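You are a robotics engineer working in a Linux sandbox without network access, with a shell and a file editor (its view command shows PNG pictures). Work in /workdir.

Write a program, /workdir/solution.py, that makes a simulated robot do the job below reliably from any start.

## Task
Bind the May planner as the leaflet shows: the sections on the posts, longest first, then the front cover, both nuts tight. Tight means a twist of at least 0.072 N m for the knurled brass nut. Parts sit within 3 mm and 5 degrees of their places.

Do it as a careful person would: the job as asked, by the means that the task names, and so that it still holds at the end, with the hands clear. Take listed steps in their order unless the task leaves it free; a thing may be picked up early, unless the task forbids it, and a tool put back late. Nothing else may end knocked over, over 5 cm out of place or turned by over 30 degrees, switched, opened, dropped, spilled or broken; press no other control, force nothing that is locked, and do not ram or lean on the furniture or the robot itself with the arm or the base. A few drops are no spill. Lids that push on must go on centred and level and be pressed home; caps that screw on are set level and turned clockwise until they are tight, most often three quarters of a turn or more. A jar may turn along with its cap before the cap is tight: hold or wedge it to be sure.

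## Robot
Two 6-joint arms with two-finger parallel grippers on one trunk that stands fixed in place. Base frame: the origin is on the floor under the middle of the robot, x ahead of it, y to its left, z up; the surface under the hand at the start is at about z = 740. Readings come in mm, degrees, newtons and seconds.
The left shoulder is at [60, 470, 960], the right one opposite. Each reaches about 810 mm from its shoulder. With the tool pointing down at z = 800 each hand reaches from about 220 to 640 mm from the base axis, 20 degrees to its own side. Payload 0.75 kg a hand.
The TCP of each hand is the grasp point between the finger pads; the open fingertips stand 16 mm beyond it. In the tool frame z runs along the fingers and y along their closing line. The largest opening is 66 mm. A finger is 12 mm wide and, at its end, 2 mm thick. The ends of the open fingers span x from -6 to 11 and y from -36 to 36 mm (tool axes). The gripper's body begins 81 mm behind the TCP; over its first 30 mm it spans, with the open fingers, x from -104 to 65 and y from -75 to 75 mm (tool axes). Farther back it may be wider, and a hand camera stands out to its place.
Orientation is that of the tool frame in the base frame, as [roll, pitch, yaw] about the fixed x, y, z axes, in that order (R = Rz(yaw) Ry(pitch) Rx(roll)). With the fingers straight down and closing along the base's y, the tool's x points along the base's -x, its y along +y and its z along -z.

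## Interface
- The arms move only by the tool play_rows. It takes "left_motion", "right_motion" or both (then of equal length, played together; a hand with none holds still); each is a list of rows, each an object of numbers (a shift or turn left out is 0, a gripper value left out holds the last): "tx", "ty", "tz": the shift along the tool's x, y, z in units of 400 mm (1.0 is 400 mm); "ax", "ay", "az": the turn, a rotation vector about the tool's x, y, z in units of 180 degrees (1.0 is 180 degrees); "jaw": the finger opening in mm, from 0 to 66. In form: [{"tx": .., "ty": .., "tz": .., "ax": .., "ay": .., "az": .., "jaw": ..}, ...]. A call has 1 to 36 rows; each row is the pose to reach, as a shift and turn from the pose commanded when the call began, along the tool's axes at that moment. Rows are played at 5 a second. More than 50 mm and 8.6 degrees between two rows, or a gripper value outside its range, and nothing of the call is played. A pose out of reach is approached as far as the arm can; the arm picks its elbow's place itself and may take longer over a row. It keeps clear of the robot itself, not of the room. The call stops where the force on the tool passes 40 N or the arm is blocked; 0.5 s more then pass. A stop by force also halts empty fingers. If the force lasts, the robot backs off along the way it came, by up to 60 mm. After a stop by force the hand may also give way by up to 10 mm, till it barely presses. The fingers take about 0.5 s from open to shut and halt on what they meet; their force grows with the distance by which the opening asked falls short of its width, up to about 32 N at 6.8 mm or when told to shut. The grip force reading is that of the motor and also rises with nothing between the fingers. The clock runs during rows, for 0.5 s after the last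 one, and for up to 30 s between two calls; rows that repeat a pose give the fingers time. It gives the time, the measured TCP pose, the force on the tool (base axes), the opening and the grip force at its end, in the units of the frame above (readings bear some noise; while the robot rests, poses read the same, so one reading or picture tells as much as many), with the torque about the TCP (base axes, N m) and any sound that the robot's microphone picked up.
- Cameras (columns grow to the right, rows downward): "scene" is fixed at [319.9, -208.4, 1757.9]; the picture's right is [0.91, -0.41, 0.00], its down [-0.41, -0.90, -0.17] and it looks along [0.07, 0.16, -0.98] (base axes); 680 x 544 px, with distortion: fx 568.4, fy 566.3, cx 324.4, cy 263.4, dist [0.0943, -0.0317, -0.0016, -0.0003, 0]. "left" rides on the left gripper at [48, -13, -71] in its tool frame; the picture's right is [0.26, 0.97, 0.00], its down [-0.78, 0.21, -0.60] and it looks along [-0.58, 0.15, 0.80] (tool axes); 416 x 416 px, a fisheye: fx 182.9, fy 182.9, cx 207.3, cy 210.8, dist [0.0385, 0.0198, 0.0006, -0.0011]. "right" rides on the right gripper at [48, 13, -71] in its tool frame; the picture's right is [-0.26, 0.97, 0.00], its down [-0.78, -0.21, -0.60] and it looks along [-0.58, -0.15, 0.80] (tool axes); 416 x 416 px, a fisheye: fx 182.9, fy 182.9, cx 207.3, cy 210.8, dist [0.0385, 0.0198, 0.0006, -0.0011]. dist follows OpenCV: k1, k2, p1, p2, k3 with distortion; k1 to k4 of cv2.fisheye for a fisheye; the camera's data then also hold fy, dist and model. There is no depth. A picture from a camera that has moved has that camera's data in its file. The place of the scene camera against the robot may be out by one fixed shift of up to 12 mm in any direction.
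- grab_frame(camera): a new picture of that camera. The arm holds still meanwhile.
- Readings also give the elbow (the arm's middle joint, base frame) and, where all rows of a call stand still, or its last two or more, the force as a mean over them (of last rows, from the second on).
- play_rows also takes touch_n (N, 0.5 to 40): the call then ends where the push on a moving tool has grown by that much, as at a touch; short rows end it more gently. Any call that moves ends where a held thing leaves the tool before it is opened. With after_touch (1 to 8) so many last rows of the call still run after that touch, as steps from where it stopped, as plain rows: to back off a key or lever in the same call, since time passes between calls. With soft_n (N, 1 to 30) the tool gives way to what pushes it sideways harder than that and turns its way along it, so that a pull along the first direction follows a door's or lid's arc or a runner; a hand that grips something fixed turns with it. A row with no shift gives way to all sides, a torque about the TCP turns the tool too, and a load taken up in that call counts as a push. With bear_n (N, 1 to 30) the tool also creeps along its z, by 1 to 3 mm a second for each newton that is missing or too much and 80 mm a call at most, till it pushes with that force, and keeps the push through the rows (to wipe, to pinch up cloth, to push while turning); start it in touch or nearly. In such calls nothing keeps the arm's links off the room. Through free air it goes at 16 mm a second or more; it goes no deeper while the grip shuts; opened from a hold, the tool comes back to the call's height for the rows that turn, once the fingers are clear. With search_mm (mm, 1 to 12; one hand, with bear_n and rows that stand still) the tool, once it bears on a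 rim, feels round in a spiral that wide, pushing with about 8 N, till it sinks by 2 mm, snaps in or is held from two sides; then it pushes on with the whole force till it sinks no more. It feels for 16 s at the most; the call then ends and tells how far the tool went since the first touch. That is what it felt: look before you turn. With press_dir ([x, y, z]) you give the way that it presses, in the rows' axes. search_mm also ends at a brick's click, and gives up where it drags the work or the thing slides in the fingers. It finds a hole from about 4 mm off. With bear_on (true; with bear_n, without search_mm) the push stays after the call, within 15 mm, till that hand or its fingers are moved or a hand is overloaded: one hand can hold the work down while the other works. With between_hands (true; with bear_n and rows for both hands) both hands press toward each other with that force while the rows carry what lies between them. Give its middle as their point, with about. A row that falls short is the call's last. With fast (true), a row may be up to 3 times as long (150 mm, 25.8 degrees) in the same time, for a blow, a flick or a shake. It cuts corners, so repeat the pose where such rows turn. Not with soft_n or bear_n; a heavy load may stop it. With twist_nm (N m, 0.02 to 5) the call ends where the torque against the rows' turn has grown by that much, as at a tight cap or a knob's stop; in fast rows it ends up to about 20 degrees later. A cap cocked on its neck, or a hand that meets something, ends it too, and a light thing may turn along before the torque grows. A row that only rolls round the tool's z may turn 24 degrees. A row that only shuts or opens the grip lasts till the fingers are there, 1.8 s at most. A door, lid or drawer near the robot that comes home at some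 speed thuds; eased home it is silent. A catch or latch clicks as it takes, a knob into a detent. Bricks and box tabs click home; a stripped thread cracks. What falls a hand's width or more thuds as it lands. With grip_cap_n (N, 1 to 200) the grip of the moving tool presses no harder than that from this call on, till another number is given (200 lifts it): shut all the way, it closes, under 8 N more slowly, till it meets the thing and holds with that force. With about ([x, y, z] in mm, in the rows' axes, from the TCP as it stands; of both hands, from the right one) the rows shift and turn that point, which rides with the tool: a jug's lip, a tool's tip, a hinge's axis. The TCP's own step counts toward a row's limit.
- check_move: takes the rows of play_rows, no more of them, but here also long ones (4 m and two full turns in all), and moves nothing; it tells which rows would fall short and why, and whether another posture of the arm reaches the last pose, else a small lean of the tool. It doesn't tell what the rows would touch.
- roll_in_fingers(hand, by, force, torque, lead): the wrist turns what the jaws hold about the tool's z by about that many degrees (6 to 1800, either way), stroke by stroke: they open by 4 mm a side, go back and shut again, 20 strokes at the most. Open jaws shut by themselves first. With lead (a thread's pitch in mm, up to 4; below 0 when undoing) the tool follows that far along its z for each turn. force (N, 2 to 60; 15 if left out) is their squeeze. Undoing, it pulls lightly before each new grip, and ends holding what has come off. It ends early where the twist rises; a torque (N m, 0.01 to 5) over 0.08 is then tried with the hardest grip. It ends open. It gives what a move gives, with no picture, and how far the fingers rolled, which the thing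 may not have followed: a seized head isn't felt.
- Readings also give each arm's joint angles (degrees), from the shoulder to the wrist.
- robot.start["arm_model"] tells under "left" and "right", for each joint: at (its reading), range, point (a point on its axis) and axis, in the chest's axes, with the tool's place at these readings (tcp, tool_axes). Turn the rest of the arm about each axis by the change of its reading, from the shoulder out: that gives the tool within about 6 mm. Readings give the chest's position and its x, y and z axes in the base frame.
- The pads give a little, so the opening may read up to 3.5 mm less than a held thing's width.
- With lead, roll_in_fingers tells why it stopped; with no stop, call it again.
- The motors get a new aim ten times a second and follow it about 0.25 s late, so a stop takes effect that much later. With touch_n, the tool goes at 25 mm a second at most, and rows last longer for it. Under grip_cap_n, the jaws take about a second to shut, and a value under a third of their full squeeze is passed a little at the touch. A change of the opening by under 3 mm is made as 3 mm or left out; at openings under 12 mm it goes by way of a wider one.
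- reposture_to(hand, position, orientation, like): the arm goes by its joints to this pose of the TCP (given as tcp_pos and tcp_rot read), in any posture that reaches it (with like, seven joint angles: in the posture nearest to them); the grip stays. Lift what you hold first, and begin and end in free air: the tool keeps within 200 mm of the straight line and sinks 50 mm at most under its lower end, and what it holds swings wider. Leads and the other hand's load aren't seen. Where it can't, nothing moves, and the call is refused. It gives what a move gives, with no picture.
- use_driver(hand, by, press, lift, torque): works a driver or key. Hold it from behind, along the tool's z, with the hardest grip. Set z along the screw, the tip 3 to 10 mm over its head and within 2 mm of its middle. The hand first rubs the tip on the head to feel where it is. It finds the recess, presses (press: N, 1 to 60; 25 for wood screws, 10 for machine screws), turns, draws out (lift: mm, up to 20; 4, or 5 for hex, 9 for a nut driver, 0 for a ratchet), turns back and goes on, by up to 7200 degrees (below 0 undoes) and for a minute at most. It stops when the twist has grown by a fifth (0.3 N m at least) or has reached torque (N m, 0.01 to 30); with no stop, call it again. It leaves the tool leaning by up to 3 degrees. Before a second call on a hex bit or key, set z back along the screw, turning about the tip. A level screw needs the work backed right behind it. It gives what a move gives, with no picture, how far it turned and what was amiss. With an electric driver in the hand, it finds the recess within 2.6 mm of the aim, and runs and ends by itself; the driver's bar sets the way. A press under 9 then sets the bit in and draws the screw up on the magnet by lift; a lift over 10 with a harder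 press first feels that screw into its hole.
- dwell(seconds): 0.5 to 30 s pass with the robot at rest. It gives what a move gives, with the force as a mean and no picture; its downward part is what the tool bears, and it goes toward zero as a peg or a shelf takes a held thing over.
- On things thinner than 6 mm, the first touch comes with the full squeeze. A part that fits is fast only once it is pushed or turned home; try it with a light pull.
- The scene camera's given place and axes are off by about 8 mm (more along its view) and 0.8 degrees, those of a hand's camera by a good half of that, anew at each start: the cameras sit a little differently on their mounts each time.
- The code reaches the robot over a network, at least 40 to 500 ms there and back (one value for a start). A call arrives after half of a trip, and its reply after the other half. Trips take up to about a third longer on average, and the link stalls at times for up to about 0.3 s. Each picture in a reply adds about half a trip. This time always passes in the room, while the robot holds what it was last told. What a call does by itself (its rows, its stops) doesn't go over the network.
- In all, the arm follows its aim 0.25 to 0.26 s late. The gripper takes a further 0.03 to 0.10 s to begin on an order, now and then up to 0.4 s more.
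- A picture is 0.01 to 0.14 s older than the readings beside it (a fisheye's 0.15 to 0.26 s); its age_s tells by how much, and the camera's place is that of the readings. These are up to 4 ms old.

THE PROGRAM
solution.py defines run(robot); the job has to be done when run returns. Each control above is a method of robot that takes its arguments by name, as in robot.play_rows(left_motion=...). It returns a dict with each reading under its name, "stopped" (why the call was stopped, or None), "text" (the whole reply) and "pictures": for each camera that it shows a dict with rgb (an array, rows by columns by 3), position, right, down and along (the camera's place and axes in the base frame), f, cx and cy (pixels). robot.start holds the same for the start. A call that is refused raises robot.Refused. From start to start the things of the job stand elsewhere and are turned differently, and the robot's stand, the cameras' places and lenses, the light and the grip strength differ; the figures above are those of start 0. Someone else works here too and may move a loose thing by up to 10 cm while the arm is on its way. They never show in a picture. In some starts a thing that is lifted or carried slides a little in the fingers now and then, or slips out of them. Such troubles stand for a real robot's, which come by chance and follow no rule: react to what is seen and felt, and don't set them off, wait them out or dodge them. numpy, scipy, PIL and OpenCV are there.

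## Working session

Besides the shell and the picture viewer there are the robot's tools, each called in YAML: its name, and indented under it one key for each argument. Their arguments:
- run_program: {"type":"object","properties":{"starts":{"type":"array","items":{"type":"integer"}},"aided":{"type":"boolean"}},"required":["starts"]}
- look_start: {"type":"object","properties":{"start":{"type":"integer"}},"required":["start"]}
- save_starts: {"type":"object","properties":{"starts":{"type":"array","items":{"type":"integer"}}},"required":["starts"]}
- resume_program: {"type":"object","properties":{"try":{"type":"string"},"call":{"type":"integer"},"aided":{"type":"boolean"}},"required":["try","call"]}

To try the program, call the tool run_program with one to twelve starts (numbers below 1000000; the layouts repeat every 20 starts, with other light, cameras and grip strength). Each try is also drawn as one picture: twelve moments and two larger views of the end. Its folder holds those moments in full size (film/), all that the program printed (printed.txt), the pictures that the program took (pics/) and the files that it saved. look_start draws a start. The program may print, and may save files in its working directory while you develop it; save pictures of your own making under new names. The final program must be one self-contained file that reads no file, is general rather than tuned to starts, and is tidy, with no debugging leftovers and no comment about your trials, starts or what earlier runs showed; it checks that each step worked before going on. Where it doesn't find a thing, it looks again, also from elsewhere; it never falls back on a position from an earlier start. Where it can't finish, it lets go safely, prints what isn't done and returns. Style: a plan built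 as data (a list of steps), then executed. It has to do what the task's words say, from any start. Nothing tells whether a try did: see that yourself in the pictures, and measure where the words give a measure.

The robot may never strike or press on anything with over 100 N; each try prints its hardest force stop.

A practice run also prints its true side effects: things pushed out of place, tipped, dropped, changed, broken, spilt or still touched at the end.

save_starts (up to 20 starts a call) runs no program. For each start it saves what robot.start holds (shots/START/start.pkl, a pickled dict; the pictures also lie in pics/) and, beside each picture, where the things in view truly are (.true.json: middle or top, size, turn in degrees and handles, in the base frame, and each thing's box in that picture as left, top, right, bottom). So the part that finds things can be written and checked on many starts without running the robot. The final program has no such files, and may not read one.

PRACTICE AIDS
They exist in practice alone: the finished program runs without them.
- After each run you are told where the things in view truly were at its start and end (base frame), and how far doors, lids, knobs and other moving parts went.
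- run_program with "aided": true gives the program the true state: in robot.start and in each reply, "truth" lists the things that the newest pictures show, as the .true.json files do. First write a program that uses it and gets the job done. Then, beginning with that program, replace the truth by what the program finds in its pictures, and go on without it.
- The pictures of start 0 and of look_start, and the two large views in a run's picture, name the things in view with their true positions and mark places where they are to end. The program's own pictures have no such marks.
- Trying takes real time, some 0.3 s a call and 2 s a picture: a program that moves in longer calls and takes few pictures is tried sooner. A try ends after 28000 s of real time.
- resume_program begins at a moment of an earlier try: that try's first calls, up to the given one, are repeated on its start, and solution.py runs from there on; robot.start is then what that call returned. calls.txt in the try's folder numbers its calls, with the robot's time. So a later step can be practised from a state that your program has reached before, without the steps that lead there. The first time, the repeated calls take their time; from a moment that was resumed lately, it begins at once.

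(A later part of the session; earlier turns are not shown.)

```bash
cd /workdir && cat src/30_arm.py src/40_board.py
```

```text
# ---------------------------------------------------------------- arms

class Setback(Exception):
    """Something went wrong that another attempt may put right."""


def expect(holds, otherwise):
    if not holds:
        raise Setback(otherwise)


class Chain:
    """An arm's kinematics, in the frame of its readings."""

    def __init__(self, start, side):
        model = start["arm_model"][side]
        chest = frame(start["chest position"], *start["chest axes"])
        self.rest = np.radians(model["at"])[JOINTS]
        self.limits = np.radians(model["range"])[JOINTS]
        self.points = apply(chest, model["point"])[JOINTS]
        self.axes = unit(np.array(model["axis"])[JOINTS] @ chest[:3, :3].T)
        self.tool = chest @ frame(model["tcp"], *model["tool_axes"])
        self.shoulder = self.points[1]
        self.spin = np.sign(self.axes[5] @ self.tool[:3, 2])

    def forward(self, q):
        """The tool's pose at these joint angles, and the Jacobian there."""
        turns = Rotation.from_rotvec(self.axes * (q - self.rest)[:, None]).as_matrix()
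        T, axes, points = np.eye(4), [], []
        for axis, point, turn in zip(self.axes, self.points, turns):
            axes.append(T[:3, :3] @ axis)
            points.append(apply(T, point))
            link = np.eye(4)
            link[:3, :3], link[:3, 3] = turn, point - turn @ point
            T = T @ link
        T = T @ self.tool
        return T, np.vstack([np.cross(axes, T[:3, 3] - np.array(points)).T, np.array(axes).T])

    def solve(self, goal, q):
        """The joint angles nearest to q that reach the goal, or come closest to it."""
        weight = np.array([1, 1, 1, 200, 200, 200])
        for _ in range(40):
            T, J = self.forward(q)
            miss = np.r_[goal[:3, 3] - T[:3, 3], np.radians(turn_of(goal @ inv(T)))] * weight
            J = J * weight[:, None]
            step = np.linalg.solve(J.T @ J + 25 * np.eye(6), J.T @ miss)
            q = np.clip(q + step * min(1, 0.3 / max(abs(step).max(), 1e-9)), *self.limits.T)
            if abs(step).max() < 2e-5:
                break
        return q


class Arm:
    """One arm with its camera.

    The joints are soft and stick, so each aim leads the wanted pose by the sag that was last
    seen and by the friction in the direction of travel. The readings are off from the truth
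    in a smooth way, so each picture of the board leaves an anchor that ties them to it.
    """

    def __init__(self, robot, side):
        self.robot, self.side = robot, side
        self.sign = 1 if side == "left" else -1
        self.chain = Chain(robot.start, side)
        self.note(robot.start)
        self.aim = self.goal = self.read
        self.sag, self.slack, self.unloaded = -SAG, np.zeros(6), self.force[2]
        self.given_mount = inv(self.read) @ View(robot.start["pictures"][side]).read
        self.mount = self.given_mount
        self.anchor, self.anchors, self.knows_posts = None, [], False
        self.load = self.held = self.source = None

    def note(self, reply):
        self.read = pose(reply[self.side + "_tcp_pos"])
        self.read[:3, :3] = Rotation.from_euler("xyz", reply[self.side + "_tcp_rot"], degrees=True).as_matrix()
        self.q = self.chain.solve(self.read, np.radians(reply[self.side + "_joint angles"])[JOINTS])
        self.jaw = reply[self.side + "_gripper_width"]
        self.force = np.array(reply[self.side + "_force"])
        self.twist = -self.read[:3, 2] @ reply[self.side + "_wrist_torque"]

    @property
    def push(self):
        return self.force[2] - self.unloaded

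    @property
    def rolled(self):
        """How far the last joint is turned clockwise from the middle of its range."""
        return self.chain.spin * np.degrees(self.q[5])

    def aims(self, path):
        """The poses to command so that the readings follow the path."""
        q, aims = self.chain.solve(self.goal, self.q), []
        for T in path:
            ahead = self.chain.solve(T, q)
            self.slack = np.clip(self.slack + 6 * (ahead - q), -FRICTION, FRICTION)
            aims.append(self.chain.forward(ahead + self.sag + self.slack)[0])
            q = ahead
        self.goal = path[-1]
        return aims

    def learn_sag(self):
        lead = self.chain.solve(self.aim, self.q) - self.q - self.slack
        self.sag, self.goal, self.unloaded = np.clip(lead, -MOST_SAG, MOST_SAG), self.read, self.force[2]

    def halt(self):
        """After a stop the robot holds the tool where it is, and takes that as the aim."""
        self.aim, self.goal, self.sag = self.read, self.read, -self.slack

    def reaches(self, goal):
        miss = six(inv(goal) @ self.chain.forward(self.chain.solve(goal, self.q))[0])
        return np.linalg.norm(miss[:3]) < 3 and np.linalg.norm(miss[3:]) < 2

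    def swing(self, point, shift, turn):
        """The turn about the wrist that shifts a point sideways and turns it about the vertical."""
        (x, y, z), spin = point - apply(self.read, -WRIST * Z), np.radians(turn)
        wrist = apply(self.aim, -WRIST * Z)
        return pose(wrist, np.degrees([(spin * x - shift[1]) / z, (spin * y + shift[0]) / z, spin])) @ pose(-wrist)

    def nudge(self, point, shift, turn, wiggle=0):
        """Shift a point that rides with the tool a little, and turn it about the vertical.

        All but the way down is left to the wrist, whose joints stick far less than the others.
        With wiggle, the point weaves by that many mm to all sides on its way.
        """
        swing = self.swing(point, shift, turn)
        aim = raised(swing @ self.aim, min(0, shift[2] - (apply(swing, point) - point)[2]))
        lead = six(inv(self.read) @ aim)
        expect(np.linalg.norm(lead[:3]) < 40 and np.linalg.norm(lead[3:]) < 9, "the arm doesn't follow")
        count, aims = 24 if wiggle else 1 + int(np.linalg.norm(shift) / FINE_PACE), []
        for share in np.arange(1, count + 1) / count:
            x, y, yaw = wiggle * np.array([1, 0.7, 0.15]) * np.sin(np.pi * share * np.array([8, 3, 5]))
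            aims.append(self.swing(point, (x, y), yaw) @ between(self.aim, aim, share))
        play({self: aims + [aim]})
        self.goal = self.read

    def heave(self, height):
        """Raise the aim by the shoulder alone."""
        q = self.chain.solve(self.aim, self.q)
        q[1] += height / self.chain.forward(q)[1][2, 1]
        play({self: [self.chain.forward(q)[0]] * 2})
        self.goal = self.read

    def bear(self, force):
        """Bear down that much harder on what the fingers hold."""
        q = self.chain.solve(self.aim, self.q) - force * self.chain.forward(self.q)[1][2] / JOINT_STIFFNESS
        play({self: [between(self.aim, self.chain.forward(q)[0], share) for share in (0.5, 1)]})
        self.goal = self.read

    def grip(self, jaw, **options):
        play({self: [self.aim] * 6}, jaw, **options)
        self.goal = self.read

    def let_go(self, jaw):
        """Ease off, so that the fingertips don't jam on what they press, and open them."""
        if self.push > TOUCH:
            self.bear(-self.push)
        self.grip(jaw)
        self.load = None

    def roll(self, turn, rest=1):
        """Roll the tool clockwise, by its last joint alone."""
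        count = max(1, int(np.ceil(abs(turn) / ROW_ROLL)))
        aims = [self.aim @ pose(turn=turn * (k + 1) / count * Z) for k in range(count)]
        play({self: aims + aims[-1:] * rest})
        self.goal = self.read

    def roll_to(self, angle):
        self.roll(angle - self.rolled)

    def jump(self, goal):
        """Go through free air by the joints; this also makes the aim known again."""
        q = self.chain.solve(goal, self.q)
        like = np.insert(np.degrees(q), 2, 0.0)
        aim = self.chain.forward(q - SAG)[0]
        self.note(self.robot.reposture_to(
            hand=self.side, position=aim[:3, 3].tolist(), like=like.tolist(),
            orientation=Rotation.from_matrix(aim[:3, :3]).as_euler("xyz", degrees=True).tolist()))
        self.aim, self.goal, self.sag, self.slack = aim, self.read, -SAG, np.zeros(6)

    def picture(self):
        view = View(self.robot.grab_frame(camera=self.side)["pictures"][self.side])
        view.mask_hand(inv(self.mount), self.jaw)
        self.read = view.read @ inv(self.given_mount)
        return view

    def plane(self, T):
        """The turn of the arm's own vertical plane when the tool is at T."""
        out = apply(T, -WRIST * Z) - self.chain.shoulder
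        return pose(turn=np.degrees(np.arctan2(out[1], out[0])) * Z)[:3, :3]


def drive(routes, pace=FREE_PACE, jaw=None, free=True):
    """Take arms together through waypoints (poses as read); pace is in mm a row.

    A free move touches nothing, so it comes to rest and shows how far the arm sags.
    """
    paths = {arm: [] for arm in routes}
    corners = {arm: [arm.goal] + list(route) for arm, route in routes.items()}
    for k in range(len(next(iter(routes.values())))):
        legs = np.array([six(inv(c[k]) @ c[k + 1]) for c in corners.values()])
        count = int(np.ceil(max(np.linalg.norm(legs[:, :3], axis=1).max() / pace,
                                np.linalg.norm(legs[:, 3:], axis=1).max() / ROW_TURN, 1)))
        for arm, c in corners.items():
            paths[arm] += [between(c[k], c[k + 1], (i + 1) / count) for i in range(count)]
    play({arm: arm.aims(path + path[-1:] * REST_ROWS * free) for arm, path in paths.items()}, jaw)
    if free:
        for arm in routes:
            arm.learn_sag()


def play(aims, jaw=None, **options):
    """Command each arm's poses, one a row."""
    robot = next(iter(aims)).robot
    for first in range(0, len(next(iter(aims.values()))), MOST_ROWS):
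        parts = {arm: poses[first:first + MOST_ROWS] for arm, poses in aims.items()}
        reply = robot.play_rows(**options, **{arm.side + "_motion": [row(inv(arm.aim) @ T, jaw) for T in part]
                                              for arm, part in parts.items()})
        for arm, part in parts.items():
            arm.aim = part[-1]
            arm.note(reply)
            if reply["stopped"]:
                arm.halt()
        if reply["stopped"]:
            raise Setback(reply["stopped"])


def row(step, jaw):
    values = np.r_[step[:3, 3] / 400, turn_of(step) / 180]
    entry = dict(zip(("tx", "ty", "tz", "ax", "ay", "az"), values.tolist()))
    return entry if jaw is None else dict(entry, jaw=float(jaw))


# ---------------------------------------------------------------- the board

def finger_edges(jaw):
    edges = Edges()
    for side in (-1, 1):
        flip, out = np.array([1, side, 1]), side * jaw / 2 * Y
        for a, b, (start, end), free in FINGER_OUTLINE:
            a, b = a * flip + out, b * flip + out
            edges += Edges.line(a + start * (b - a), a + end * (b - a), unit(free * flip), step=1.5)
    return edges


def board_edges():
    width, length, _ = BOARD_SIZE
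    edges = Edges.rectangle(-width / 2, width / 2, -length / 2, length / 2, step=6, sign=-1)
    near, far = CRADLE_ENDS
    for side in (-1, 1):
        x = CRADLE_X + side * LEAF_WIDTH / 2
        edges += Edges.line((x, 3 - near, CRADLE_TOP), (x, near - 3, CRADLE_TOP), -side * X, 3, 4)
        edges += Edges.line((CRADLE_X + 2 - CRADLE_HALF_WIDTH, side * far, CRADLE_TOP),
                            (CRADLE_X - 2 + CRADLE_HALF_WIDTH, side * far, CRADLE_TOP), -side * Y, CRADLE_TOP, 2)
        x = CRADLE_X + side * CRADLE_HALF_WIDTH
        for end in (-1, 1):
            edges += Edges.line((x, end * (near + 2), CRADLE_TOP), (x, end * (far - 2), CRADLE_TOP),
                                -side * X, CRADLE_TOP, 2)
    edges.channel = "wood"
    return edges


def search_board(views, cameras):
    """The rough pose of the board, which is greener than the table round it."""
    step, half = 10, np.array([400, 700])
    inner = (BOARD_SIZE[1] // step | 1, BOARD_SIZE[0] // step | 1)
    best = (0.012 * inner[0] * inner[1], None)
    for yaw in range(-30, 31, 3):
        T, vote = pose((500, 0, TABLE_HEIGHT + BOARD_SIZE[2]), yaw * Z), 0
        for view, camera in zip(views, cameras):
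            points, rgb, free = view.top_down(inv(camera) @ T, -half, half, 0, step)
            green, free = greenness(rgb), free & (rgb.max(-1) > 55)
            vote = vote + free * np.clip(green - np.percentile(green[free], (10, 90)).mean(), -0.06, 0.06)
        inside, around = (cv2.boxFilter(vote, -1, (inner[0] + rim, inner[1] + rim), normalize=False,
                                        borderType=cv2.BORDER_CONSTANT) for rim in (0, 10))
        score = 2 * inside - around
        if score.max() > best[0]:
            best = score.max(), T @ pose(points[np.unravel_index(score.argmax(), score.shape)])
    return best[1]


class Anchor:
    """A camera's pose as read, its true pose as the board shows it and the doubt that was left."""

    def __init__(self, arm, read, true, doubt):
        self.arm, self.camera, self.doubt = arm, true, doubt
        self.read = read @ inv(arm.given_mount)

    @property
    def true(self):
        return self.camera @ inv(self.arm.mount)

    def doubt_at(self, read):
        step = six(inv(self.read) @ read)
        far = np.linalg.norm(step[:3]) + 3 * np.linalg.norm(step[3:])
        return self.doubt + spread(*[0.15 + 0.02 * far] * 3, *[0.06 + 0.008 * far] * 3)


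class Board:
    """Where the board lies, and how each arm's readings map onto it."""

    def __init__(self, arms):
        self.arms, self.edges, self.T = arms, board_edges(), np.eye(4)

    def error(self, arm, read):
        """The shift and the turn that lead from a reading to the true pose (base axes)."""
        known, true = arm.anchor.read, arm.anchor.true
        swing = arm.plane(read) @ arm.plane(known).T
        return true[:3, 3] - known[:3, 3], swing @ true[:3, :3] @ known[:3, :3].T @ swing.T

    def true_of(self, arm, read):
        """The tool's pose on the board for a reading."""
        shift, turn = self.error(arm, read)
        return inv(self.T) @ frame(read[:3, 3] + shift, *(turn @ read[:3, :3]).T)

    def read_of(self, arm, true):
        """The reading at which the tool has this pose on the board."""
        read = true = self.T @ true
        for _ in range(3):
            shift, turn = self.error(arm, read)
            read = frame(true[:3, 3] - shift, *(turn.T @ true[:3, :3]).T)
        return read

    def recall(self, arm, read):
        """Go by the anchor that tells most about this reading."""
        arm.anchor = min(arm.anchors, key=lambda anchor: np.trace(anchor.doubt_at(read)[:3, :3]))

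    def glance(self, arm):
        """A picture; its attribute board is the board's pose in it, as far as that is known."""
        view = arm.picture()
        self.recall(arm, arm.read)
        view.board = inv(self.true_of(arm, arm.read) @ arm.mount)
        return view

    def locate(self, arm, view, doubt, solids, held=(), least=35):
        """The board's fit to a picture, or None."""
        tool = (inv(view.board) @ inv(arm.mount))[:3, 3]
        hiding = [solid.moved(view.board) for solid in solids] + [solid.moved(inv(arm.mount)) for solid in held]
        if np.trace(doubt[:3, :3]) > 12:
            fit = view.fit_wide(view.board, self.edges, doubt, hiding, tool, tries=150)
        else:
            fit = view.fit(view.board, self.edges, doubt, (5, 3, 2), hiding, tool)
        TRACE("track", arm, view, fit, self.edges, hiding)
        return fit if fit.used >= least and fit.share > 0.5 else None

    def keep(self, arm, view, fit):
        view.board, arm.anchor = fit.T, Anchor(arm, view.read, self.T @ inv(fit.T), fit.cov)
        arm.anchors.append(arm.anchor)

    def track(self, arm, view, solids, held=()):
        """Find the board near its place in a picture and keep that as an anchor; tells whether it was found."""
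        doubt = arm.anchor.doubt_at(arm.read)
        fit = self.locate(arm, view, doubt, solids, held)
        if fit is None:
            fit = self.locate(arm, view, doubt + spread(15, 15, 5, 2, 2, 3), solids, held, 80)
            if fit is None:
                return False
            shift = (inv(arm.mount @ fit.T) - inv(arm.mount @ view.board))[:3, 3]
            expect(np.linalg.norm(shift) < 8 + 2 * np.sqrt(doubt[0, 0]), "the board has moved")
        self.keep(arm, view, fit)
        return True

    def find(self, solids):
        """Search for the board in a picture from each hand, far apart; returns the pictures, or None."""
        if all(arm.anchors for arm in self.arms):
            views = [self.glance(arm) for arm in self.arms]
            cameras, doubt = [self.T @ inv(view.board) for view in views], spread(10, 10, 4, 1.5, 1.5, 2)
        else:
            views = [arm.picture() for arm in self.arms]
            cameras, doubt = [view.read for view in views], spread(22, 22, 8, 4, 4, 5)
        guess, fits = search_board(views, cameras), []
        if guess is None:
            return None
        for arm, view, camera in zip(self.arms, views, cameras):
            view.board = inv(camera) @ guess
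            fits.append(self.locate(arm, view, doubt, solids, least=80)
                        or self.locate(arm, view, doubt + spread(15, 15, 5, 2, 2, 3), solids, least=80))
        if None in fits:
            return None
        read = np.array([arm.read[:3, 3] for arm in self.arms])
        true = np.array([inv(arm.mount @ fit.T)[:3, 3] for arm, fit in zip(self.arms, fits)])
        a, b = read[0] - read[1], true[0] - true[1]
        T = pose(turn=np.degrees(np.arctan2(a[1], a[0]) - np.arctan2(b[1], b[0])) * Z)
        T[:3, 3] = (read - apply(T, true)).mean(0)
        if np.linalg.norm(apply(T, true) - apply(self.T, true), axis=1).max() > 3:
            self.T = T
            for arm in self.arms:
                arm.anchors, arm.knows_posts = [], False
        for arm, view, fit in zip(self.arms, views, fits):
            self.keep(arm, view, fit)
        TRACE("board", self.T)
        return views
```

```bash
cd /workdir && cat src/50_parts.py && cat dev/e13.py && cat dev/build.py && ls runs | tail -30
```

```text
# ---------------------------------------------------------------- the planner's parts

class Leaf:
    """A section or the cover; T is its pose on the board where that is known.

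    Its edges show against the board; those of its page, without the tab, also on the stack.
    """

    width = LEAF_WIDTH

    def __init__(self, name, length, thickness):
        self.name, self.length, self.thickness = name, length, thickness
        self.T, self.grips = None, list(LEAF_GRIPS)
        self.middle = (0, -min(length, 130) / 2, 0)
        self.edges = self.outline(length, "wood" if name == COVER else "light")
        self.page = self.edges if name == COVER else self.outline(length - TAB, "white")

    def outline(self, length, channel):
        edges = Edges.rectangle(-LEAF_WIDTH / 2, LEAF_WIDTH / 2, -length, 0, wall=self.thickness, step=2.5)
        edges.channel = channel
        return sum((Edges.circle((*hole, 0), HOLE_RADIUS, -1, self.thickness) for hole in HOLES), edges)

    def solid(self, T):
        return Box((-LEAF_WIDTH / 2, -self.length, -self.thickness), (LEAF_WIDTH / 2, 0, 0), T)

    def on_stack(self):
        sides = apply(self.T, [(x, -self.length / 2, -self.thickness) for x in (-LEAF_WIDTH / 2, LEAF_WIDTH / 2)])
        return sides[:, 2].min() > CRADLE_TOP - 5

    def near_cradle(self):
        x, y, _ = apply(self.T, self.middle)
        return LANE + 5 < x < CRADLE_X + LEAF_WIDTH / 2 and abs(y) < CRADLE_ENDS[1]


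def board_colour(view):
    _, rgb, free = view.top_down(view.board, (-155, -360), (155, 360), 0, 5)
    rgb = rgb[free & (rgb.max(-1) > 40)]
    return np.median(rgb[greenness(rgb) >= np.percentile(greenness(rgb), 55)], 0)


def dark_dots(view, z):
    """The places on a level over the board that look like punched holes."""
    points, rgb, free = view.top_down(view.board, (-270, -480), (270, 480), z)
    value = cv2.GaussianBlur(rgb.max(-1) * free, (0, 0), 1.2)
    ring = cv2.circle(np.zeros((13, 13), np.uint8), (6, 6), 6, 1)
    depth = free * (cv2.erode(value, ring) - value) / (cv2.erode(value, ring) + 20)
    peak = (depth > 0.12) & (value <= cv2.erode(value, np.ones((7, 7))))
    return points[peak][np.argsort(-depth[peak])[:60]]


def leaf_name(view, T):
    """Which leaf has its punched end at T (camera frame), or None.

    The cover is tan and short; a section is white up to a tab, whose place and hue tell which it is.
    Bright light can wash out the palest tab, so that the first colour is the board's.
    """
    points, rgb, free = view.top_down(T, (-24, -210), (24, -20), 0)
    page, beyond = free & (points[..., 1] > -95), free & (abs(points[..., 1] + 128) < 8)
    if page.sum() < 500:
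        return None
    face, board = np.median(rgb[page], 0), board_colour(view)
    if yellowness(face) > yellowness(board) + 0.12:
        return COVER if (np.linalg.norm(unit(rgb[beyond]) - unit(face), axis=-1) > 0.13).sum() > 200 else None
    tabs = [(name, length - TAB, own) for name, length, _, own in LEAVES if name != COVER]
    tabs += [(name, start + TAB + 3, hue(board / face)) for name, start, _ in tabs if name == PALEST]
    tint = rgb / (face + 1)
    tint = np.ma.array(tint / (tint.mean(-1, keepdims=True) + 0.01) - 1, mask=np.dstack([~free] * 3))
    tint, shown = np.ma.median(tint, 0).filled(0)[-76::-1], free.sum(0)[-76::-1] > 12
    strength = np.linalg.norm(tint, axis=-1) * np.minimum.accumulate(shown)
    coloured = np.minimum(strength[:-8], np.minimum(strength[3:-5], strength[6:-2])) > 0.085
    for first in np.flatnonzero(np.diff(coloured, prepend=False) & coloured)[:2]:
        colour = tint[first + 3:first + 8].mean(0)
        white = 96 + first + np.argmax(strength[first:] > 0.5 * np.linalg.norm(colour))
        TRACE("tab", white + TAB, hue(colour))
        misfit, name = min((np.hypot((white - start) / 6, wrap(hue(colour) - own) / 42), name)
                           for name, start, own in tabs)
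        if misfit < 1:
            return name
    return None


def leaf_guesses(view, z):
    """Poses at which a dark dot is one of a leaf's holes and its outline shows round it."""
    half, run = LEAF_WIDTH / 2, np.linspace(0, 1, 12)
    rim = np.array([[(-half, -8 - 95 * t, 0) for t in run], [(half, -8 - 95 * t, 0) for t in run],
                    [(40 * t - 20, 0, 0) for t in run]])
    inward = 4 * np.array([X, -X, -Y])[:, None]
    turns = [pose(turn=angle * Z) @ pose(-np.r_[hole, 0]) for angle in range(0, 360, 3) for hole in HOLES]
    probes = np.array([apply(T, [rim + inward, rim - inward]) for T in turns])
    guesses = []
    for dot in dark_dots(view, z):
        uv = view.pixels(apply(view.board, probes + dot))
        rgb, free = view.sample(view.rgb, uv), view.sample(view.free, uv).all(1)
        step = np.linalg.norm(rgb[:, 0] - rgb[:, 1], axis=-1) / (np.linalg.norm(rgb, axis=-1).max(1) + 30)
        sides = np.where(free, np.minimum(step / 0.25, 1), 0.6).mean(-1)
        score = (sides.min(-1) + sides.mean(-1)) / 2
        if score.max() > 0.65:
            guesses.append((score.max(), pose(dot) @ turns[score.argmax()]))
    return [T for _, T in sorted(guesses, key=lambda guess: -guess[0])]


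def find_leaves(view):
    """The poses on the board of those leaves that the picture shows, by name."""
    found, head = {}, Leaf("", 300, 4).outline(300, "grey")
    head = head[head.point[:, 1] > -108]
    for T in leaf_guesses(view, LEAF_REST + 2):
        if any(np.linalg.norm(apply(inv(T) @ other, (0, -50, 0)) - (0, -50, 0)) < 12 for other in found.values()):
            continue
        fit = view.fit(view.board @ T, head, spread(3, 3, 4, 1, 1, 3), (6, 4, 3, 2), pivot=(0, -50, 0))
        if 0.5 < fit.share < 0.85:
            askew = view.fit_wide(fit.T, head, spread(3, 3, 8, 6, 8, 2), pivot=(0, -50, 0), tries=30)
            fit = askew if askew.share > fit.share + 0.1 else fit
        name = leaf_name(view, fit.T) if fit.used > 45 and fit.share > 0.65 else None
        TRACE("head", fit, inv(view.board) @ fit.T, name)
        if name:
            found.setdefault(name, inv(view.board) @ fit.T)
    return found


def resting_places(roll, top):
    """Where the middle of a leaf's underside can rest, at this roll, about a stack of this height."""
    x, across = np.arange(LANE, 120, 2.0), np.arange(-LEAF_WIDTH / 2 - 3, LEAF_WIDTH / 2 + 3.1)
    under = x[:, None] + across * np.cos(np.radians(roll))
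    ground = np.maximum(top * (abs(under - CRADLE_X) < LEAF_WIDTH / 2), POST_TOP * (abs(under - POSTS[0, 0]) < 2))
    needed = ground - across * np.sin(np.radians(roll))
    z = needed[:, 3:-3].max(1)
    propped = np.minimum(needed[:, across < 0].max(1), needed[:, across > 0].max(1)) > z - 3.5
    return np.column_stack([x, 0 * x, z])[propped]


def shows_holes(view, T):
    """Whether there is a dark dot at each hole of a leaf at T (camera frame) that is in the picture."""
    depths = []
    for hole in HOLES:
        points = apply(T, np.vstack([(*hole, 0), Edges.circle((*hole, 0), 2 * HOLE_RADIUS, 1).point]))
        if view.visible(points).all():
            rgb = view.sample(view.rgb, view.pixels(points))
            depths.append(max(1 - rgb[0] / (np.median(rgb[1:], 0) + 1)))
    TRACE("dots", depths)
    return min(depths, default=0) > 0.1


def find_fallen(view, leaf, top, threaded):
    """The pose on the board of a leaf that has fallen on or against a stack of this height, or None.

    Threaded are the poses that it has if it came down over the posts.
    """
    guesses, fits = [view.board @ T for T in threaded], []
    for roll in range(-48, 77, 4):
        shifts = (resting_places(roll, top)[:, None] + lattice((0, 1), (36, 3), (0, 1))).reshape(-1, 3)
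        for yaw in (-8, -4, 0, 4, 8) if len(shifts) else ():
            T = pose((0, (BACK_BOARD_LENGTH - leaf.length) / 2, 0), yaw * Z) @ pose(turn=-roll * Y)
            T = T @ pose((0, leaf.length / 2, leaf.thickness))
            guesses.append(view.best_shift(view.board, leaf.page[::3].moved(T), shifts) @ T)
    for guess in guesses:
        fit = view.fit(guess, leaf.page, spread(3, 3, 1, 1, 1.5, 3), (5, 3, 2, 2), pivot=leaf.middle)
        drift = six(pose(-np.array(leaf.middle)) @ inv(guess) @ fit.T @ pose(leaf.middle))
        if fit.used > 45 and fit.share > 0.55 and abs(drift[2:5]).max() < 5 and shows_holes(view, fit.T):
            fits.append(fit)
    if not fits:
        return None
    best = max(fits, key=lambda fit: fit.used * fit.share)
    TRACE("fallen", view, best, leaf, leaf_name(view, best.T))
    return inv(view.board) @ best.T if leaf_name(view, best.T) == leaf.name else None


class Nut:
    """A cap nut; its frame lies in the middle of its closed top."""

    name, width = "nut", 2 * NUT_RIM
    standing, lying = pose(NUT_HEIGHT * Z), pose((NUT_HEIGHT / 2, 0, NUT_RADIUS), 90 * Y)  # from the place under it

    @staticmethod
    def solid(T):
        return Box((-NUT_RADIUS, -NUT_RADIUS, -NUT_HEIGHT), (NUT_RADIUS, NUT_RADIUS, 0), T)

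    @staticmethod
    def outline(T, radius=NUT_RIM):
        """Its silhouette when it is at T in a camera's frame."""
        eye, edges = inv(T)[:3, 3], Edges(channel="brass")
        for z, end_shows in ((0, eye[2] > 0), (-NUT_HEIGHT, eye[2] < -NUT_HEIGHT)):
            rim = Edges.circle((0, 0, z), radius, 1, count=36)
            edges += rim[(((eye - rim.point) * rim.bright).sum(1) < 0) != end_shows]
        aside = max(radius, np.hypot(*eye[:2]))
        for turn in np.degrees(np.arccos(radius / aside)) * np.array([Z, -Z]):
            top = apply(pose(turn=turn), radius * unit(eye * (1, 1, 0)))
            edges += Edges.line(top, top - NUT_HEIGHT * Z, Z, step=1.2 * np.linalg.norm(eye) / aside)
        edges.bright = unit(-NUT_HEIGHT / 2 * Z - edges.point)
        return edges


def fit_nut(view, guess, doubt, stance=np.eye(4), radius=NUT_RIM):
    """Fit a nut's silhouette; guess is the pose, in the camera's frame, from which it has that stance."""
    edges, reach = Nut.outline(guess @ stance, radius).moved(stance), 2 * np.sqrt(doubt[0, 0])
    start = view.best_shift(guess, edges, lattice((reach, reach / 6), (reach, reach / 6), (0, 1)))
    return view.fit(start, edges, doubt, (3, 2, 2), noise=0.45)


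def sight_nut(view, place, doubt):
    """The fit of the place under a loose nut, and whether the nut stands; one that lies has its axis along x or y."""
    guess = view.board @ pose(place[:3, 3])
    standing = [fit_nut(view, guess, spread(doubt, doubt, 1.5, 0.1, 0.1, 0.1), Nut.standing, radius)
                for radius in (NUT_RIM, NUT_RADIUS)]
    lying = [fit_nut(view, guess @ pose(turn=yaw * Z), spread(doubt, doubt, 1.5, 0.1, 0.1, 8), Nut.lying, NUT_RADIUS)
             for yaw in range(0, 180, 15)]
    best = max(standing + lying, key=lambda fit: fit.share * (1 - min(fit.rms, 1)))
    TRACE("sight", view, standing + lying, best)
    return best, best in standing


def shows_bore(view, T):
    """Whether the end face at T (camera frame) has a hole in it."""
    points, rgb, _ = view.top_down(T, (-5, -5), (5.1, 5.1), 0, 0.5)
    inner = np.linalg.norm(points, axis=-1) < 4.5
    (x, y, _), light = points[inner].T, rgb[inner].mean(-1)
    terms = np.column_stack([x ** 0, x, y, x * x, x * y, y * y])
    rough = np.std(light - terms @ np.linalg.lstsq(terms, light, rcond=None)[0]) / light.mean()
    TRACE("bore", rough)
    return rough > 0.06


def find_nuts(view, solids):
    """The places of the loose nuts that the picture shows on the board or on the cover."""
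    near, far = CRADLE_ENDS
    blocks = [Box((CRADLE_X - CRADLE_HALF_WIDTH, y, 0), (CRADLE_X + CRADLE_HALF_WIDTH, y + far - near, CRADLE_TOP))
              for y in (near, -far)]
    solids, found = [solid.moved(view.board) for solid in solids + blocks], []
    for low, high, floor in NUT_GROUNDS:
        points, rgb, free = view.top_down(view.board, low, high, floor + NUT_HEIGHT / 2)
        free &= view.visible(apply(view.board, points), solids, 3)
        brass = free * cv2.morphologyEx(cv2.GaussianBlur(yellowness(rgb), (0, 0), 1), cv2.MORPH_TOPHAT, disc(23))
        core = cv2.GaussianBlur(cv2.erode(brass, disc(9)), (0, 0), 2)
        for x, y, _ in points[(core > 0.1) & (core >= cv2.dilate(core, disc(15)))][:6]:
            fit, stands = sight_nut(view, pose((x, y, floor)), 2.5)
            TRACE("nut?", (x, y, floor), core[int(x - low[0]), int(y - low[1])], fit.used, fit.seen, fit.rms, stands)
            if fit.used >= 24 and fit.share > 0.6:
                found.append(pose((*(inv(view.board) @ fit.T)[:2, 3], floor)))
    return found


def cover_colour(view):
    _, rgb, free = view.top_down(view.board, (CRADLE_X - 24, 0), (CRADLE_X + 10, 95), STACK_TOP, 3)
    expect(free.any(), "the cover isn't to be seen")
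    return np.median(rgb[free], 0)


def bears_nut(view, post):
    """Whether the picture shows brass all round the tip of this post."""
    uv = view.pixels(apply(view.board, Edges.circle(post, NUT_RIM - 1.5, 1, count=24).point))
    brass = np.percentile(yellowness(view.sample(view.rgb, uv)), 70) - yellowness(cover_colour(view))
    TRACE("bears", brass)
    return brass > 0.09
# nut recoveries without leaves: each round lays the nut over or turns it upside down, the next one has to set it on a post
DONE=set()
def check(job,k):
    arm=job.left
    if k in DONE: return
    job.pick_nut(arm); job.set_nut(arm,POSTS[0]); P('DROP check ok',k); DONE.add(k)
    arm.load=Nut; job.rise(arm,CARRY_HEIGHT)
    r=np.random.default_rng(int(abs(job.robot.start['left_tcp_pos'][0])*10)+k)
    c=pose((-75,150,0),45*Z); job.put_nut(arm,c,0)
    if k==4: return job.withdraw(arm)
    spot=pose((r.uniform(-70,-20),r.uniform(20,120),0),r.uniform(-10,100)*Z); way=(30,-45) if k!=2 else (-40,35)
    job.take_nut(arm,c,way[0])
    if k==1:
        job.put_nut(arm,c,way[1]); job.take_nut(arm,c,way[0]); spot=pose(spot[:3,3],45*Z)
    if not arm.reaches(job.board.read_of(arm,job.pinch(spot,way[1]))): spot=pose(spot[:3,3],45*Z)
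    job.put_nut(arm,spot,way[1]); P('DROP laid',k,six(spot).round(0)); job.withdraw(arm)
PLAN[2:]=[("slide",Job.slide_board,NUT_STATION)]+[("check %d"%k,check,k) for k in range(5)]
ATTEMPTS=4
# usage: build.py [final | RUN NCALLS [experiment.py]]
import sys,glob,re,os
src=''.join(open(f).read() for f in sorted(glob.glob('/workdir/src/*.py')))
if len(sys.argv)>1 and sys.argv[1]=='final':
    src=''.join(l for l in src.splitlines(True) if not l.strip().startswith('TRACE('))
else:
    snap=f'/workdir/runs/{sys.argv[1]}/snap_{sys.argv[2]}.pkl' if len(sys.argv)>2 and sys.argv[1]!='-' else None
    assert not snap or os.path.exists(snap),snap
    src+='\nnp.set_printoptions(precision=2,suppress=True,linewidth=200)\nSNAP=%r\n'%(snap,)+open('/workdir/dev/trace.py').read()
    if len(sys.argv)>3: src+='\n'+open(sys.argv[3]).read()
compile(src,'solution.py','exec'); open('/workdir/solution.py','w').write(src)
024_start20
024_start8
025_start0
025_start2
025_start20
025_start32
025_start37
025_start8
026_start0
026_start2
026_start20
026_start32
026_start37
026_start5
027_start0
027_start2
027_start20
027_start32
027_start37
027_start5
028_start0
028_start20
028_start3
028_start34
028_start37
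028_start5
029_start0
029_start2
029_start20
029_start37
```

```bash
cd /workdir && for s in 0 2 20 37; do echo == $s; cat runs/029_start$s/printed.txt | cut -c1-200 | head -30; grep -nE "DROP|SETBACK| set |short|put" runs/029_start$s/dbg.txt | cut -c1-160 | head -24; done; cat dev/trace.py
```

```text
== 0
Trying to check 0: the nut isn't where it was
Trying to check 1: the nut won't go on the post
Trying to check 1: the nut won't go on the post
Trying to check 1: the nut won't go on the post
Trying to check 1: the nut won't go on the post
Not done: check 1; check 2; check 3; check 4
55:[57/14] short 7.639347371408125 True [-59.41  40.01   0.     0.     0.     0.  ]
71:[72/17] set 2.7033416433683684 2.7033416433683684
72:[72/17] DROP check ok 0
83:[86/17] put 19.83824680945445 9.0
86:[94/19] SETBACK the nut isn't where it was
115:[124/25] short 4.541746067292657 True [-65.03 -39.88   0.     0.     0.     0.  ]
133:[141/28] set 8.086315084339027 8.086315084339027
151:[158/30] set 8.695151713957756 8.695151713957756
152:[160/30] SETBACK the nut won't go on the post
187:[200/36] short 4.059424498326951 True [-65.87 -43.09   0.     0.     0.     0.  ]
206:[218/39] set 8.188789709504306 8.188789709504306
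222:[233/41] set 8.953756976344636 8.953756976344636
223:[235/41] SETBACK the nut won't go on the post
261:[278/47] short 3.9726754216500346 True [-67.04 -46.89   0.     0.     0.     0.  ]
284:[300/50] set 8.900147648925916 8.900147648925916
300:[315/52] set 7.931924808205672 7.931924808205672
301:[317/52] SETBACK the nut won't go on the post
337:[359/58] short 3.955806338539528 True [-68.92 -49.17   0.     0.     0.     0.  ]
359:[380/61] set 8.73338472463611 8.73338472463611
376:[396/63] set 7.678651975564776 7.678651975564776
377:[398/63] SETBACK the nut won't go on the post
== 2
Trying to check 0: stopped in row 4 (left hand): the held thing left the tool; the commanded pose is now the measured one
Trying to check 1: the nut won't go on the post
Trying to check 1: the nut won't go on the post
Trying to check 1: the nut won't go on the post
Trying to check 1: the nut won't go on the post
Not done: check 1; check 2; check 3; check 4
70:[76/16] short 7.894284678804457 True [-60.16  39.35   0.     0.     0.     0.  ]
88:[93/19] set 1.7618508266384438 1.7618508266384438
89:[93/19] DROP check ok 0
96:[102/19] SETBACK stopped in row 4 (left hand): the held thing left the tool; the commanded pose is now the measured one
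122:[130/25] short 8.654266340149292 True [-58.19 -39.75   0.     0.     0.     0.  ]
142:[149/28] set 10.220927165800639 10.220927165800639
170:[176/30] set 8.767807111007158 8.767807111007158
171:[178/30] SETBACK the nut won't go on the post
208:[218/37] short 8.515865802200008 True [-61.49 -41.91   0.     0.     0.     0.  ]
226:[235/40] set 7.9663435348944205 7.9663435348944205
245:[253/42] set 8.231257997226187 8.231257997226187
246:[255/42] SETBACK the nut won't go on the post
288:[303/48] short 8.568854795425377 True [-62.2  -45.08   0.     0.     0.     0.  ]
308:[322/51] set 10.19074615776826 10.19074615776826
330:[343/53] set 8.391478864471523 8.391478864471523
331:[345/53] SETBACK the nut won't go on the post
364:[384/59] short 8.070517359288338 True [-63.03 -48.7    0.     0.     0.     0.  ]
386:[405/62] set 7.8015912806957814 7.8015912806957814
404:[422/64] set 8.695675046576028 8.695675046576028
405:[424/64] SETBACK the nut won't go on the post
== 20
Trying to check 0: stopped in row 1 (left hand): the held thing left the tool; the commanded pose is now the measured one
Trying to check 1: the nut won't go on the post
Trying to check 1: the nut won't go on the post
Trying to check 1: the nut won't go on the post
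Trying to check 1: the nut won't go on the post
Not done: check 1; check 2; check 3; check 4
54:[56/14] short 7.512361384946054 True [-59.82  39.96   0.     0.     0.     0.  ]
70:[71/17] set 2.040856415044253 2.040856415044253
71:[71/17] DROP check ok 0
81:[85/17] SETBACK stopped in row 1 (left hand): the held thing left the tool; the commanded pose is now the measured one
104:[110/23] short 9.947072806014315 True [-56.86 -40.64   0.     0.     0.     0.  ]
132:[137/26] set 8.764819558755804 8.764819558755804
151:[155/28] set 9.934977743600015 9.934977743600015
152:[157/28] SETBACK the nut won't go on the post
181:[191/34] short 10.235804779398052 True [-56.31 -42.12   0.     0.     0.     0.  ]
203:[212/37] set 7.8895810977225835 7.8895810977225835
220:[228/39] set 7.917189605570385 7.917189605570385
221:[230/39] SETBACK the nut won't go on the post
254:[266/45] short 9.520347622689485 True [-49.93 -43.56   0.     0.     0.     0.  ]
276:[287/48] set 7.780156023010491 7.780156023010491
295:[305/50] set 8.117204387653558 8.117204387653558
296:[307/50] SETBACK the nut won't go on the post
326:[342/56] short 9.466221633307843 True [-46.44 -47.76   0.     0.     0.     0.  ]
345:[360/59] set 7.642355022917002 7.642355022917002
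363:[377/61] set 8.747898852291875 8.747898852291875
364:[379/61] SETBACK the nut won't go on the post
== 37
Trying to check 0: stopped in row 4 (left hand): the held thing left the tool; the commanded pose is now the measured one
Trying to check 1: the nut won't go on the post
Trying to check 1: the nut won't go on the post
Trying to check 1: the nut won't go on the post
Trying to check 1: the nut won't go on the post
Not done: check 1; check 2; check 3; check 4
57:[59/14] short 9.143518247447517 True [-58.39  42.     0.     0.     0.     0.  ]
73:[74/17] set 1.5615829200925333 1.5615829200925333
74:[74/17] DROP check ok 0
83:[87/17] SETBACK stopped in row 4 (left hand): the held thing left the tool; the commanded pose is now the measured one
116:[118/24] short 9.32090849210243 True [-60.68 -39.89   0.     0.     0.     0.  ]
133:[134/27] set 7.659190281784433 7.659190281784433
150:[150/29] set 9.304225968119603 9.304225968119603
151:[152/29] SETBACK the nut won't go on the post
182:[188/35] short 9.255723993924558 True [-58.75 -40.47   0.     0.     0.     0.  ]
202:[207/38] set 8.619227966105086 8.619227966105086
220:[224/40] set 8.501984039242693 8.501984039242693
221:[226/40] SETBACK the nut won't go on the post
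258:[263/47] short 8.818622322591903 True [-61.11 -41.77   0.     0.     0.     0.  ]
276:[280/50] set 7.667033591290036 7.667033591290036
296:[299/52] set 8.970403848405304 8.970403848405304
297:[301/52] SETBACK the nut won't go on the post
336:[338/59] short 8.815545098717234 True [-62.51 -42.4    0.     0.     0.     0.  ]
358:[359/62] set 9.737879064128293 9.737879064128293
374:[374/64] set 8.17086279541094 8.17086279541094
375:[376/64] SETBACK the nut won't go on the post

import pickle, os, time, traceback
DBG=open(os.environ.get('DBG','dbg.txt'),'w'); SHOTS=[] if os.environ.get('DBG') else __import__('collections').deque(maxlen=0); STATE={'calls':0,'pics':0}
def P(*a):
    print(f"[{STATE['calls']}/{STATE['pics']}]",*a,file=DBG); DBG.flush()
def delta(A,B,pivot=(0,0,0)): return six(inv(A@pose(pivot))@B@pose(pivot))
def TRACE(tag,*a):
    if tag=='track':
        arm,view,fit,edges,hid=a; t0=inv(view.board)@inv(arm.mount); t1=inv(fit.T)@inv(arm.mount)
        P(tag,arm.side,f'{fit.used}/{fit.seen} {fit.rms:.2f} at',t1[:3,3].round(0),'inn',np.r_[t1[:3,3]-t0[:3,3],turn_of(t1@inv(t0))].round(1),'sig',fit.sigma[:3].round(1))
        e=edges.moved(fit.T); SHOTS.append((tag,STATE['pics'],view,e.point[view.visible(e.point,hid)]))
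    elif tag in('leaf','held','seated','nutfit'):
        arm,view,fit,edges,hid,guess=a
        P(tag,arm.side,f'{fit.used}/{fit.seen} {fit.rms:.2f} inn',delta(guess,fit.T,(0,-51,0) if tag!='nutfit' else (0,0,0)).round(1),'sig',fit.sigma.round(1))
        e=edges.moved(fit.T); SHOTS.append((tag,STATE['pics'],view,e.point[view.visible(e.point,hid)]))
    elif tag=='sight':
        view,fits,best=a; c=lambda f:f.share*min(f.rms,1)+1-f.share
        if np.linalg.norm(best.T[:3,3])<170:
            P(tag,'S %.2f I %.2f L %.2f'%(c(fits[0]),c(fits[1]),min(map(c,fits[2:]))),f'{best.used}/{best.seen}',six(inv(view.board)@best.T).round(1)[[0,1,2,5]])
            T=best.T@(Nut.standing if best in fits[:2] else Nut.lying); SHOTS.append((tag,STATE['pics'],view,apply(T,Nut.outline(T).point)))
    elif tag=='fallen':
        view,fit,leaf,name=a; T=inv(view.board)@fit.T
        if STATE.get('fallen')!=(STATE['pics'],fit.used,name): P(tag,f'{fit.used}/{fit.seen} {fit.rms:.2f}',apply(T,leaf.middle).round(0),turn_of(T).round(0),name)
        if not STATE.get('fallen') or STATE['fallen'][0]!=STATE['pics']: SHOTS.append((tag,STATE['pics'],view,apply(fit.T,leaf.page.point)))
        STATE['fallen']=(STATE['pics'],fit.used,name)
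    elif tag in('tab','dots'): pass
    elif tag=='head':
        if os.environ.get('V'): P(tag,f'{a[0].used}/{a[0].seen}',six(a[1]).round(0),a[2])
    elif tag=='miss':
        arm,A,B=a; P(tag,(A[:3,3]-B[:3,3]).round(1),turn_of(A@inv(B)).round(1),'z %.1f'%A[2,3],'F',arm.force)
    elif tag=='lower':
        arm,miss,yaw,push,lag=a; P('  low',miss.round(1),'yaw %.2f push %.1f lag %.1f'%(yaw,push,lag))
    elif tag=='holes': P(tag,a[0].round(1).ravel(),'push %.1f'%a[1])
    elif tag=='step': P(tag,*a); snap(); STATE['done']+=1
    elif tag=='board': P(tag,six(a[0]).round(1))
    elif tag=='mount': P(tag,a[0].side,a[1].used,'%.2f'%a[1].rms,inv(a[1].T)[:3,3])
    elif tag=='slide': P(tag,*[f'{arm.read[:3,3].round(1)} F{arm.force.round(0)} '+(str(a[1][arm].round(1)) if len(a)>1 else '') for arm in a[0].arms])
    elif tag=='grip': P(tag,a[0].jaw,six(inv(a[1])).round(1))
    else: P(tag,*a)

class Packer(pickle.Pickler):
    def persistent_id(s,o):
        if isinstance(o,Recorder): return 'robot'
        if isinstance(o,type) and globals().get(o.__name__) is o and o.__name__[0].isupper() and o.__name__ not in('Rotation','ConvexHull'): return o.__name__
class Unpacker(pickle.Unpickler):
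    def persistent_load(s,k): return STATE['robot'] if k=='robot' else globals()[k]
def snap():
    with open(STATE.get('dir','.')+f"/snap_{STATE['calls']}.pkl",'wb') as f:
        Packer(f).dump((STATE['done'],STATE['calls'],STATE['pics'],STATE['job'].__dict__))
_init=Job.__init__
def _keep(self,robot):
    STATE['job']=self; _init(self,robot)
    if STATE.get('snap'):
        done,STATE['calls'],STATE['pics'],d=Unpacker(open(STATE['snap'],'rb')).load()
        for old,new in zip(d['arms'],self.arms):
            for k,v in new.__dict__.items(): old.__dict__.setdefault(k,v)
        for n,old in d['leaves'].items():
            for k,v in self.leaves[n].__dict__.items():
                if k!='T': setattr(old,k,v)
        d['board'].edges=self.board.edges
        self.__dict__.update(d); STATE['done']=done; del PLAN[:done]
        if globals().get('experiment'): PLAN[:]=[('experiment',experiment)]; globals()['ATTEMPTS']=1
Job.__init__=_keep
class Recorder:
    def __init__(s,robot,past=(),snap=None):
        s.robot=robot; s.past=list(past); s.log=[]
        if s.past: _,kw,s.start=s.past.pop(0); snap=kw.get('snap')
        elif snap: s.start=load_log(os.path.dirname(snap)+'/log.pkl')[0][2]
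        else: s.start=robot.start
        STATE.update(snap=snap,robot=s,done=0)
        s.log.append(('start',{'snap':snap},pack(s.start))); s.Refused=getattr(robot,'Refused',RuntimeError)
    def __getattr__(s,name):
        def call(**kw):
            if s.past:
                n,_,r=s.past.pop(0)
                if n!=name: raise SystemExit(f'replay diverged: {n} vs {name}')
            elif s.robot is None: raise SystemExit('replay over')
            else: r=getattr(s.robot,name)(**kw)
            STATE['calls']+=1; STATE['pics']+=name=='grab_frame'
            s.log.append((name,kw,pack(r)))
            for l in r['text'].split('\n'):
                if any(w in l for w in('sound','heard','micro')): P('SOUND',l)
            return r
        return call
    def dump(s): pickle.dump(s.log,open('log.pkl','wb'))
def pack(r):
    r=dict(r); r['pictures']={c:dict(p,rgb=cv2.imencode('.png',p['rgb'])[1]) for c,p in r.get('pictures',{}).items() if c!='scene'}; return r
def load_log(fn):
    L=pickle.load(open(fn,'rb'))
    for n,kw,r in L:
        for p in r['pictures'].values(): p['rgb']=cv2.imdecode(p['rgb'],1)
    return L
_run=run
def run(robot):
    rec=Recorder(robot,snap=SNAP)
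    try: _run(rec); snap()
    except Exception: P(traceback.format_exc()); print(traceback.format_exc()[-400:])
    finally: rec.dump()
```

```bash
cd /workdir && for r in runs/0{1[5-9],2[0-5]}_start*; do [ -f $r/dbg.txt ] && grep -E "\] set |SETBACK.*nut" $r/dbg.txt | awk -v r=$(basename $r) '{ if ($2=="set") printf "%s(%.1f,%.1f) ", (NR==1? r" ":""), $3,$4; else {printf "[%s] ", substr($0, index($0,$3),40)} } END { if (NR) print "" }'; done
```

```text
016_start0 (0.0,1.8) 
017_start0 (0.0,0.6) 
018_start0 (-1.8,0.0) (0.0,0.4) 
[the nut has shifted in the fingers] [the nut has shifted in the fingers] (-1.8,0.0) [the nut isn't on the post] (6.9,0.0) [the nut isn't where it was] (6.0,0.0) (5.8,0.0) [the nut won't go on the post] 
020_start10 (-1.8,0.0) (-1.1,0.0) 
020_start2 (-2.1,0.0) (-1.4,0.0) 
020_start4 (-1.9,0.0) (-2.5,0.0) 
020_start5 (-2.0,0.0) (-2.0,0.0) 
020_start7 (-1.1,0.0) [the fingers missed the nut on its post] [the fingers don't get round the nut] [the nut has come off its post] (9.8,0.0) (9.5,0.0) [the nut won't go on the post] (10.0,0.0) (9.3,0.0) [the nut won't go on the post] (10.0,0.0) (9.4,0.0) [the nut won't go on the post] 
020_start8 (-1.8,0.0) (-1.6,0.0) [the fingers don't get round the nut] [the nut has come off its post] [no loose nut is to be seen] [no loose nut is to be seen] [no loose nut is to be seen] 
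020_start9 (-1.8,0.0) (-1.6,0.0) [the nut has come off its post] 
021_start1 (2.6,2.6) (3.3,3.3) [the fingers don't settle round the nut] [the fingers don't settle round the nut] 
021_start11 (2.2,2.2) (2.1,2.1) 
021_start18 (2.7,2.7) (2.0,2.0) 
021_start3 (1.7,1.7) (1.7,1.7) 
[the fingers didn't reach the board besid] (2.1,2.1) (1.9,1.9) 
021_start8 (2.0,2.0) (2.2,2.2) 
021_start9 (2.1,2.1) (1.7,1.7) [the fingers missed the nut on its post] [the nut has come off its post] [no loose nut is to be seen] [no loose nut is to be seen] [no loose nut is to be seen] [no loose nut is to be seen] 
022_start9 (1.9,1.9) 
023_start20 (1.9,1.9) (1.9,1.9) 
023_start23 (0.8,1.2) (1.6,1.6) 
023_start26 (1.6,1.6) (2.4,2.4) 
023_start27 (1.4,1.5) (1.5,1.5) 
023_start29 (2.1,2.1) (2.1,2.1) 
023_start32 (1.2,1.1) (0.9,1.3) 
023_start33 (2.4,2.4) [the nut has shifted in the fingers] (1.5,1.5) 
023_start34 (1.7,1.7) [the nut isn't where it was] (1.9,1.9) 
023_start35 (2.1,2.1) [the fingers missed the nut] [the fingers missed the nut] [the fingers missed the nut] [the fingers missed the nut] [the fingers missed the nut] 
023_start39 (1.8,1.8) (1.9,1.9) 
[the nut isn't where it was] 
[injected nut drop] [the fingers didn't get down beside the n] [the fingers didn't get down beside the n] (2.1,2.1) [injected nut drop] (1.8,1.8) 
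```

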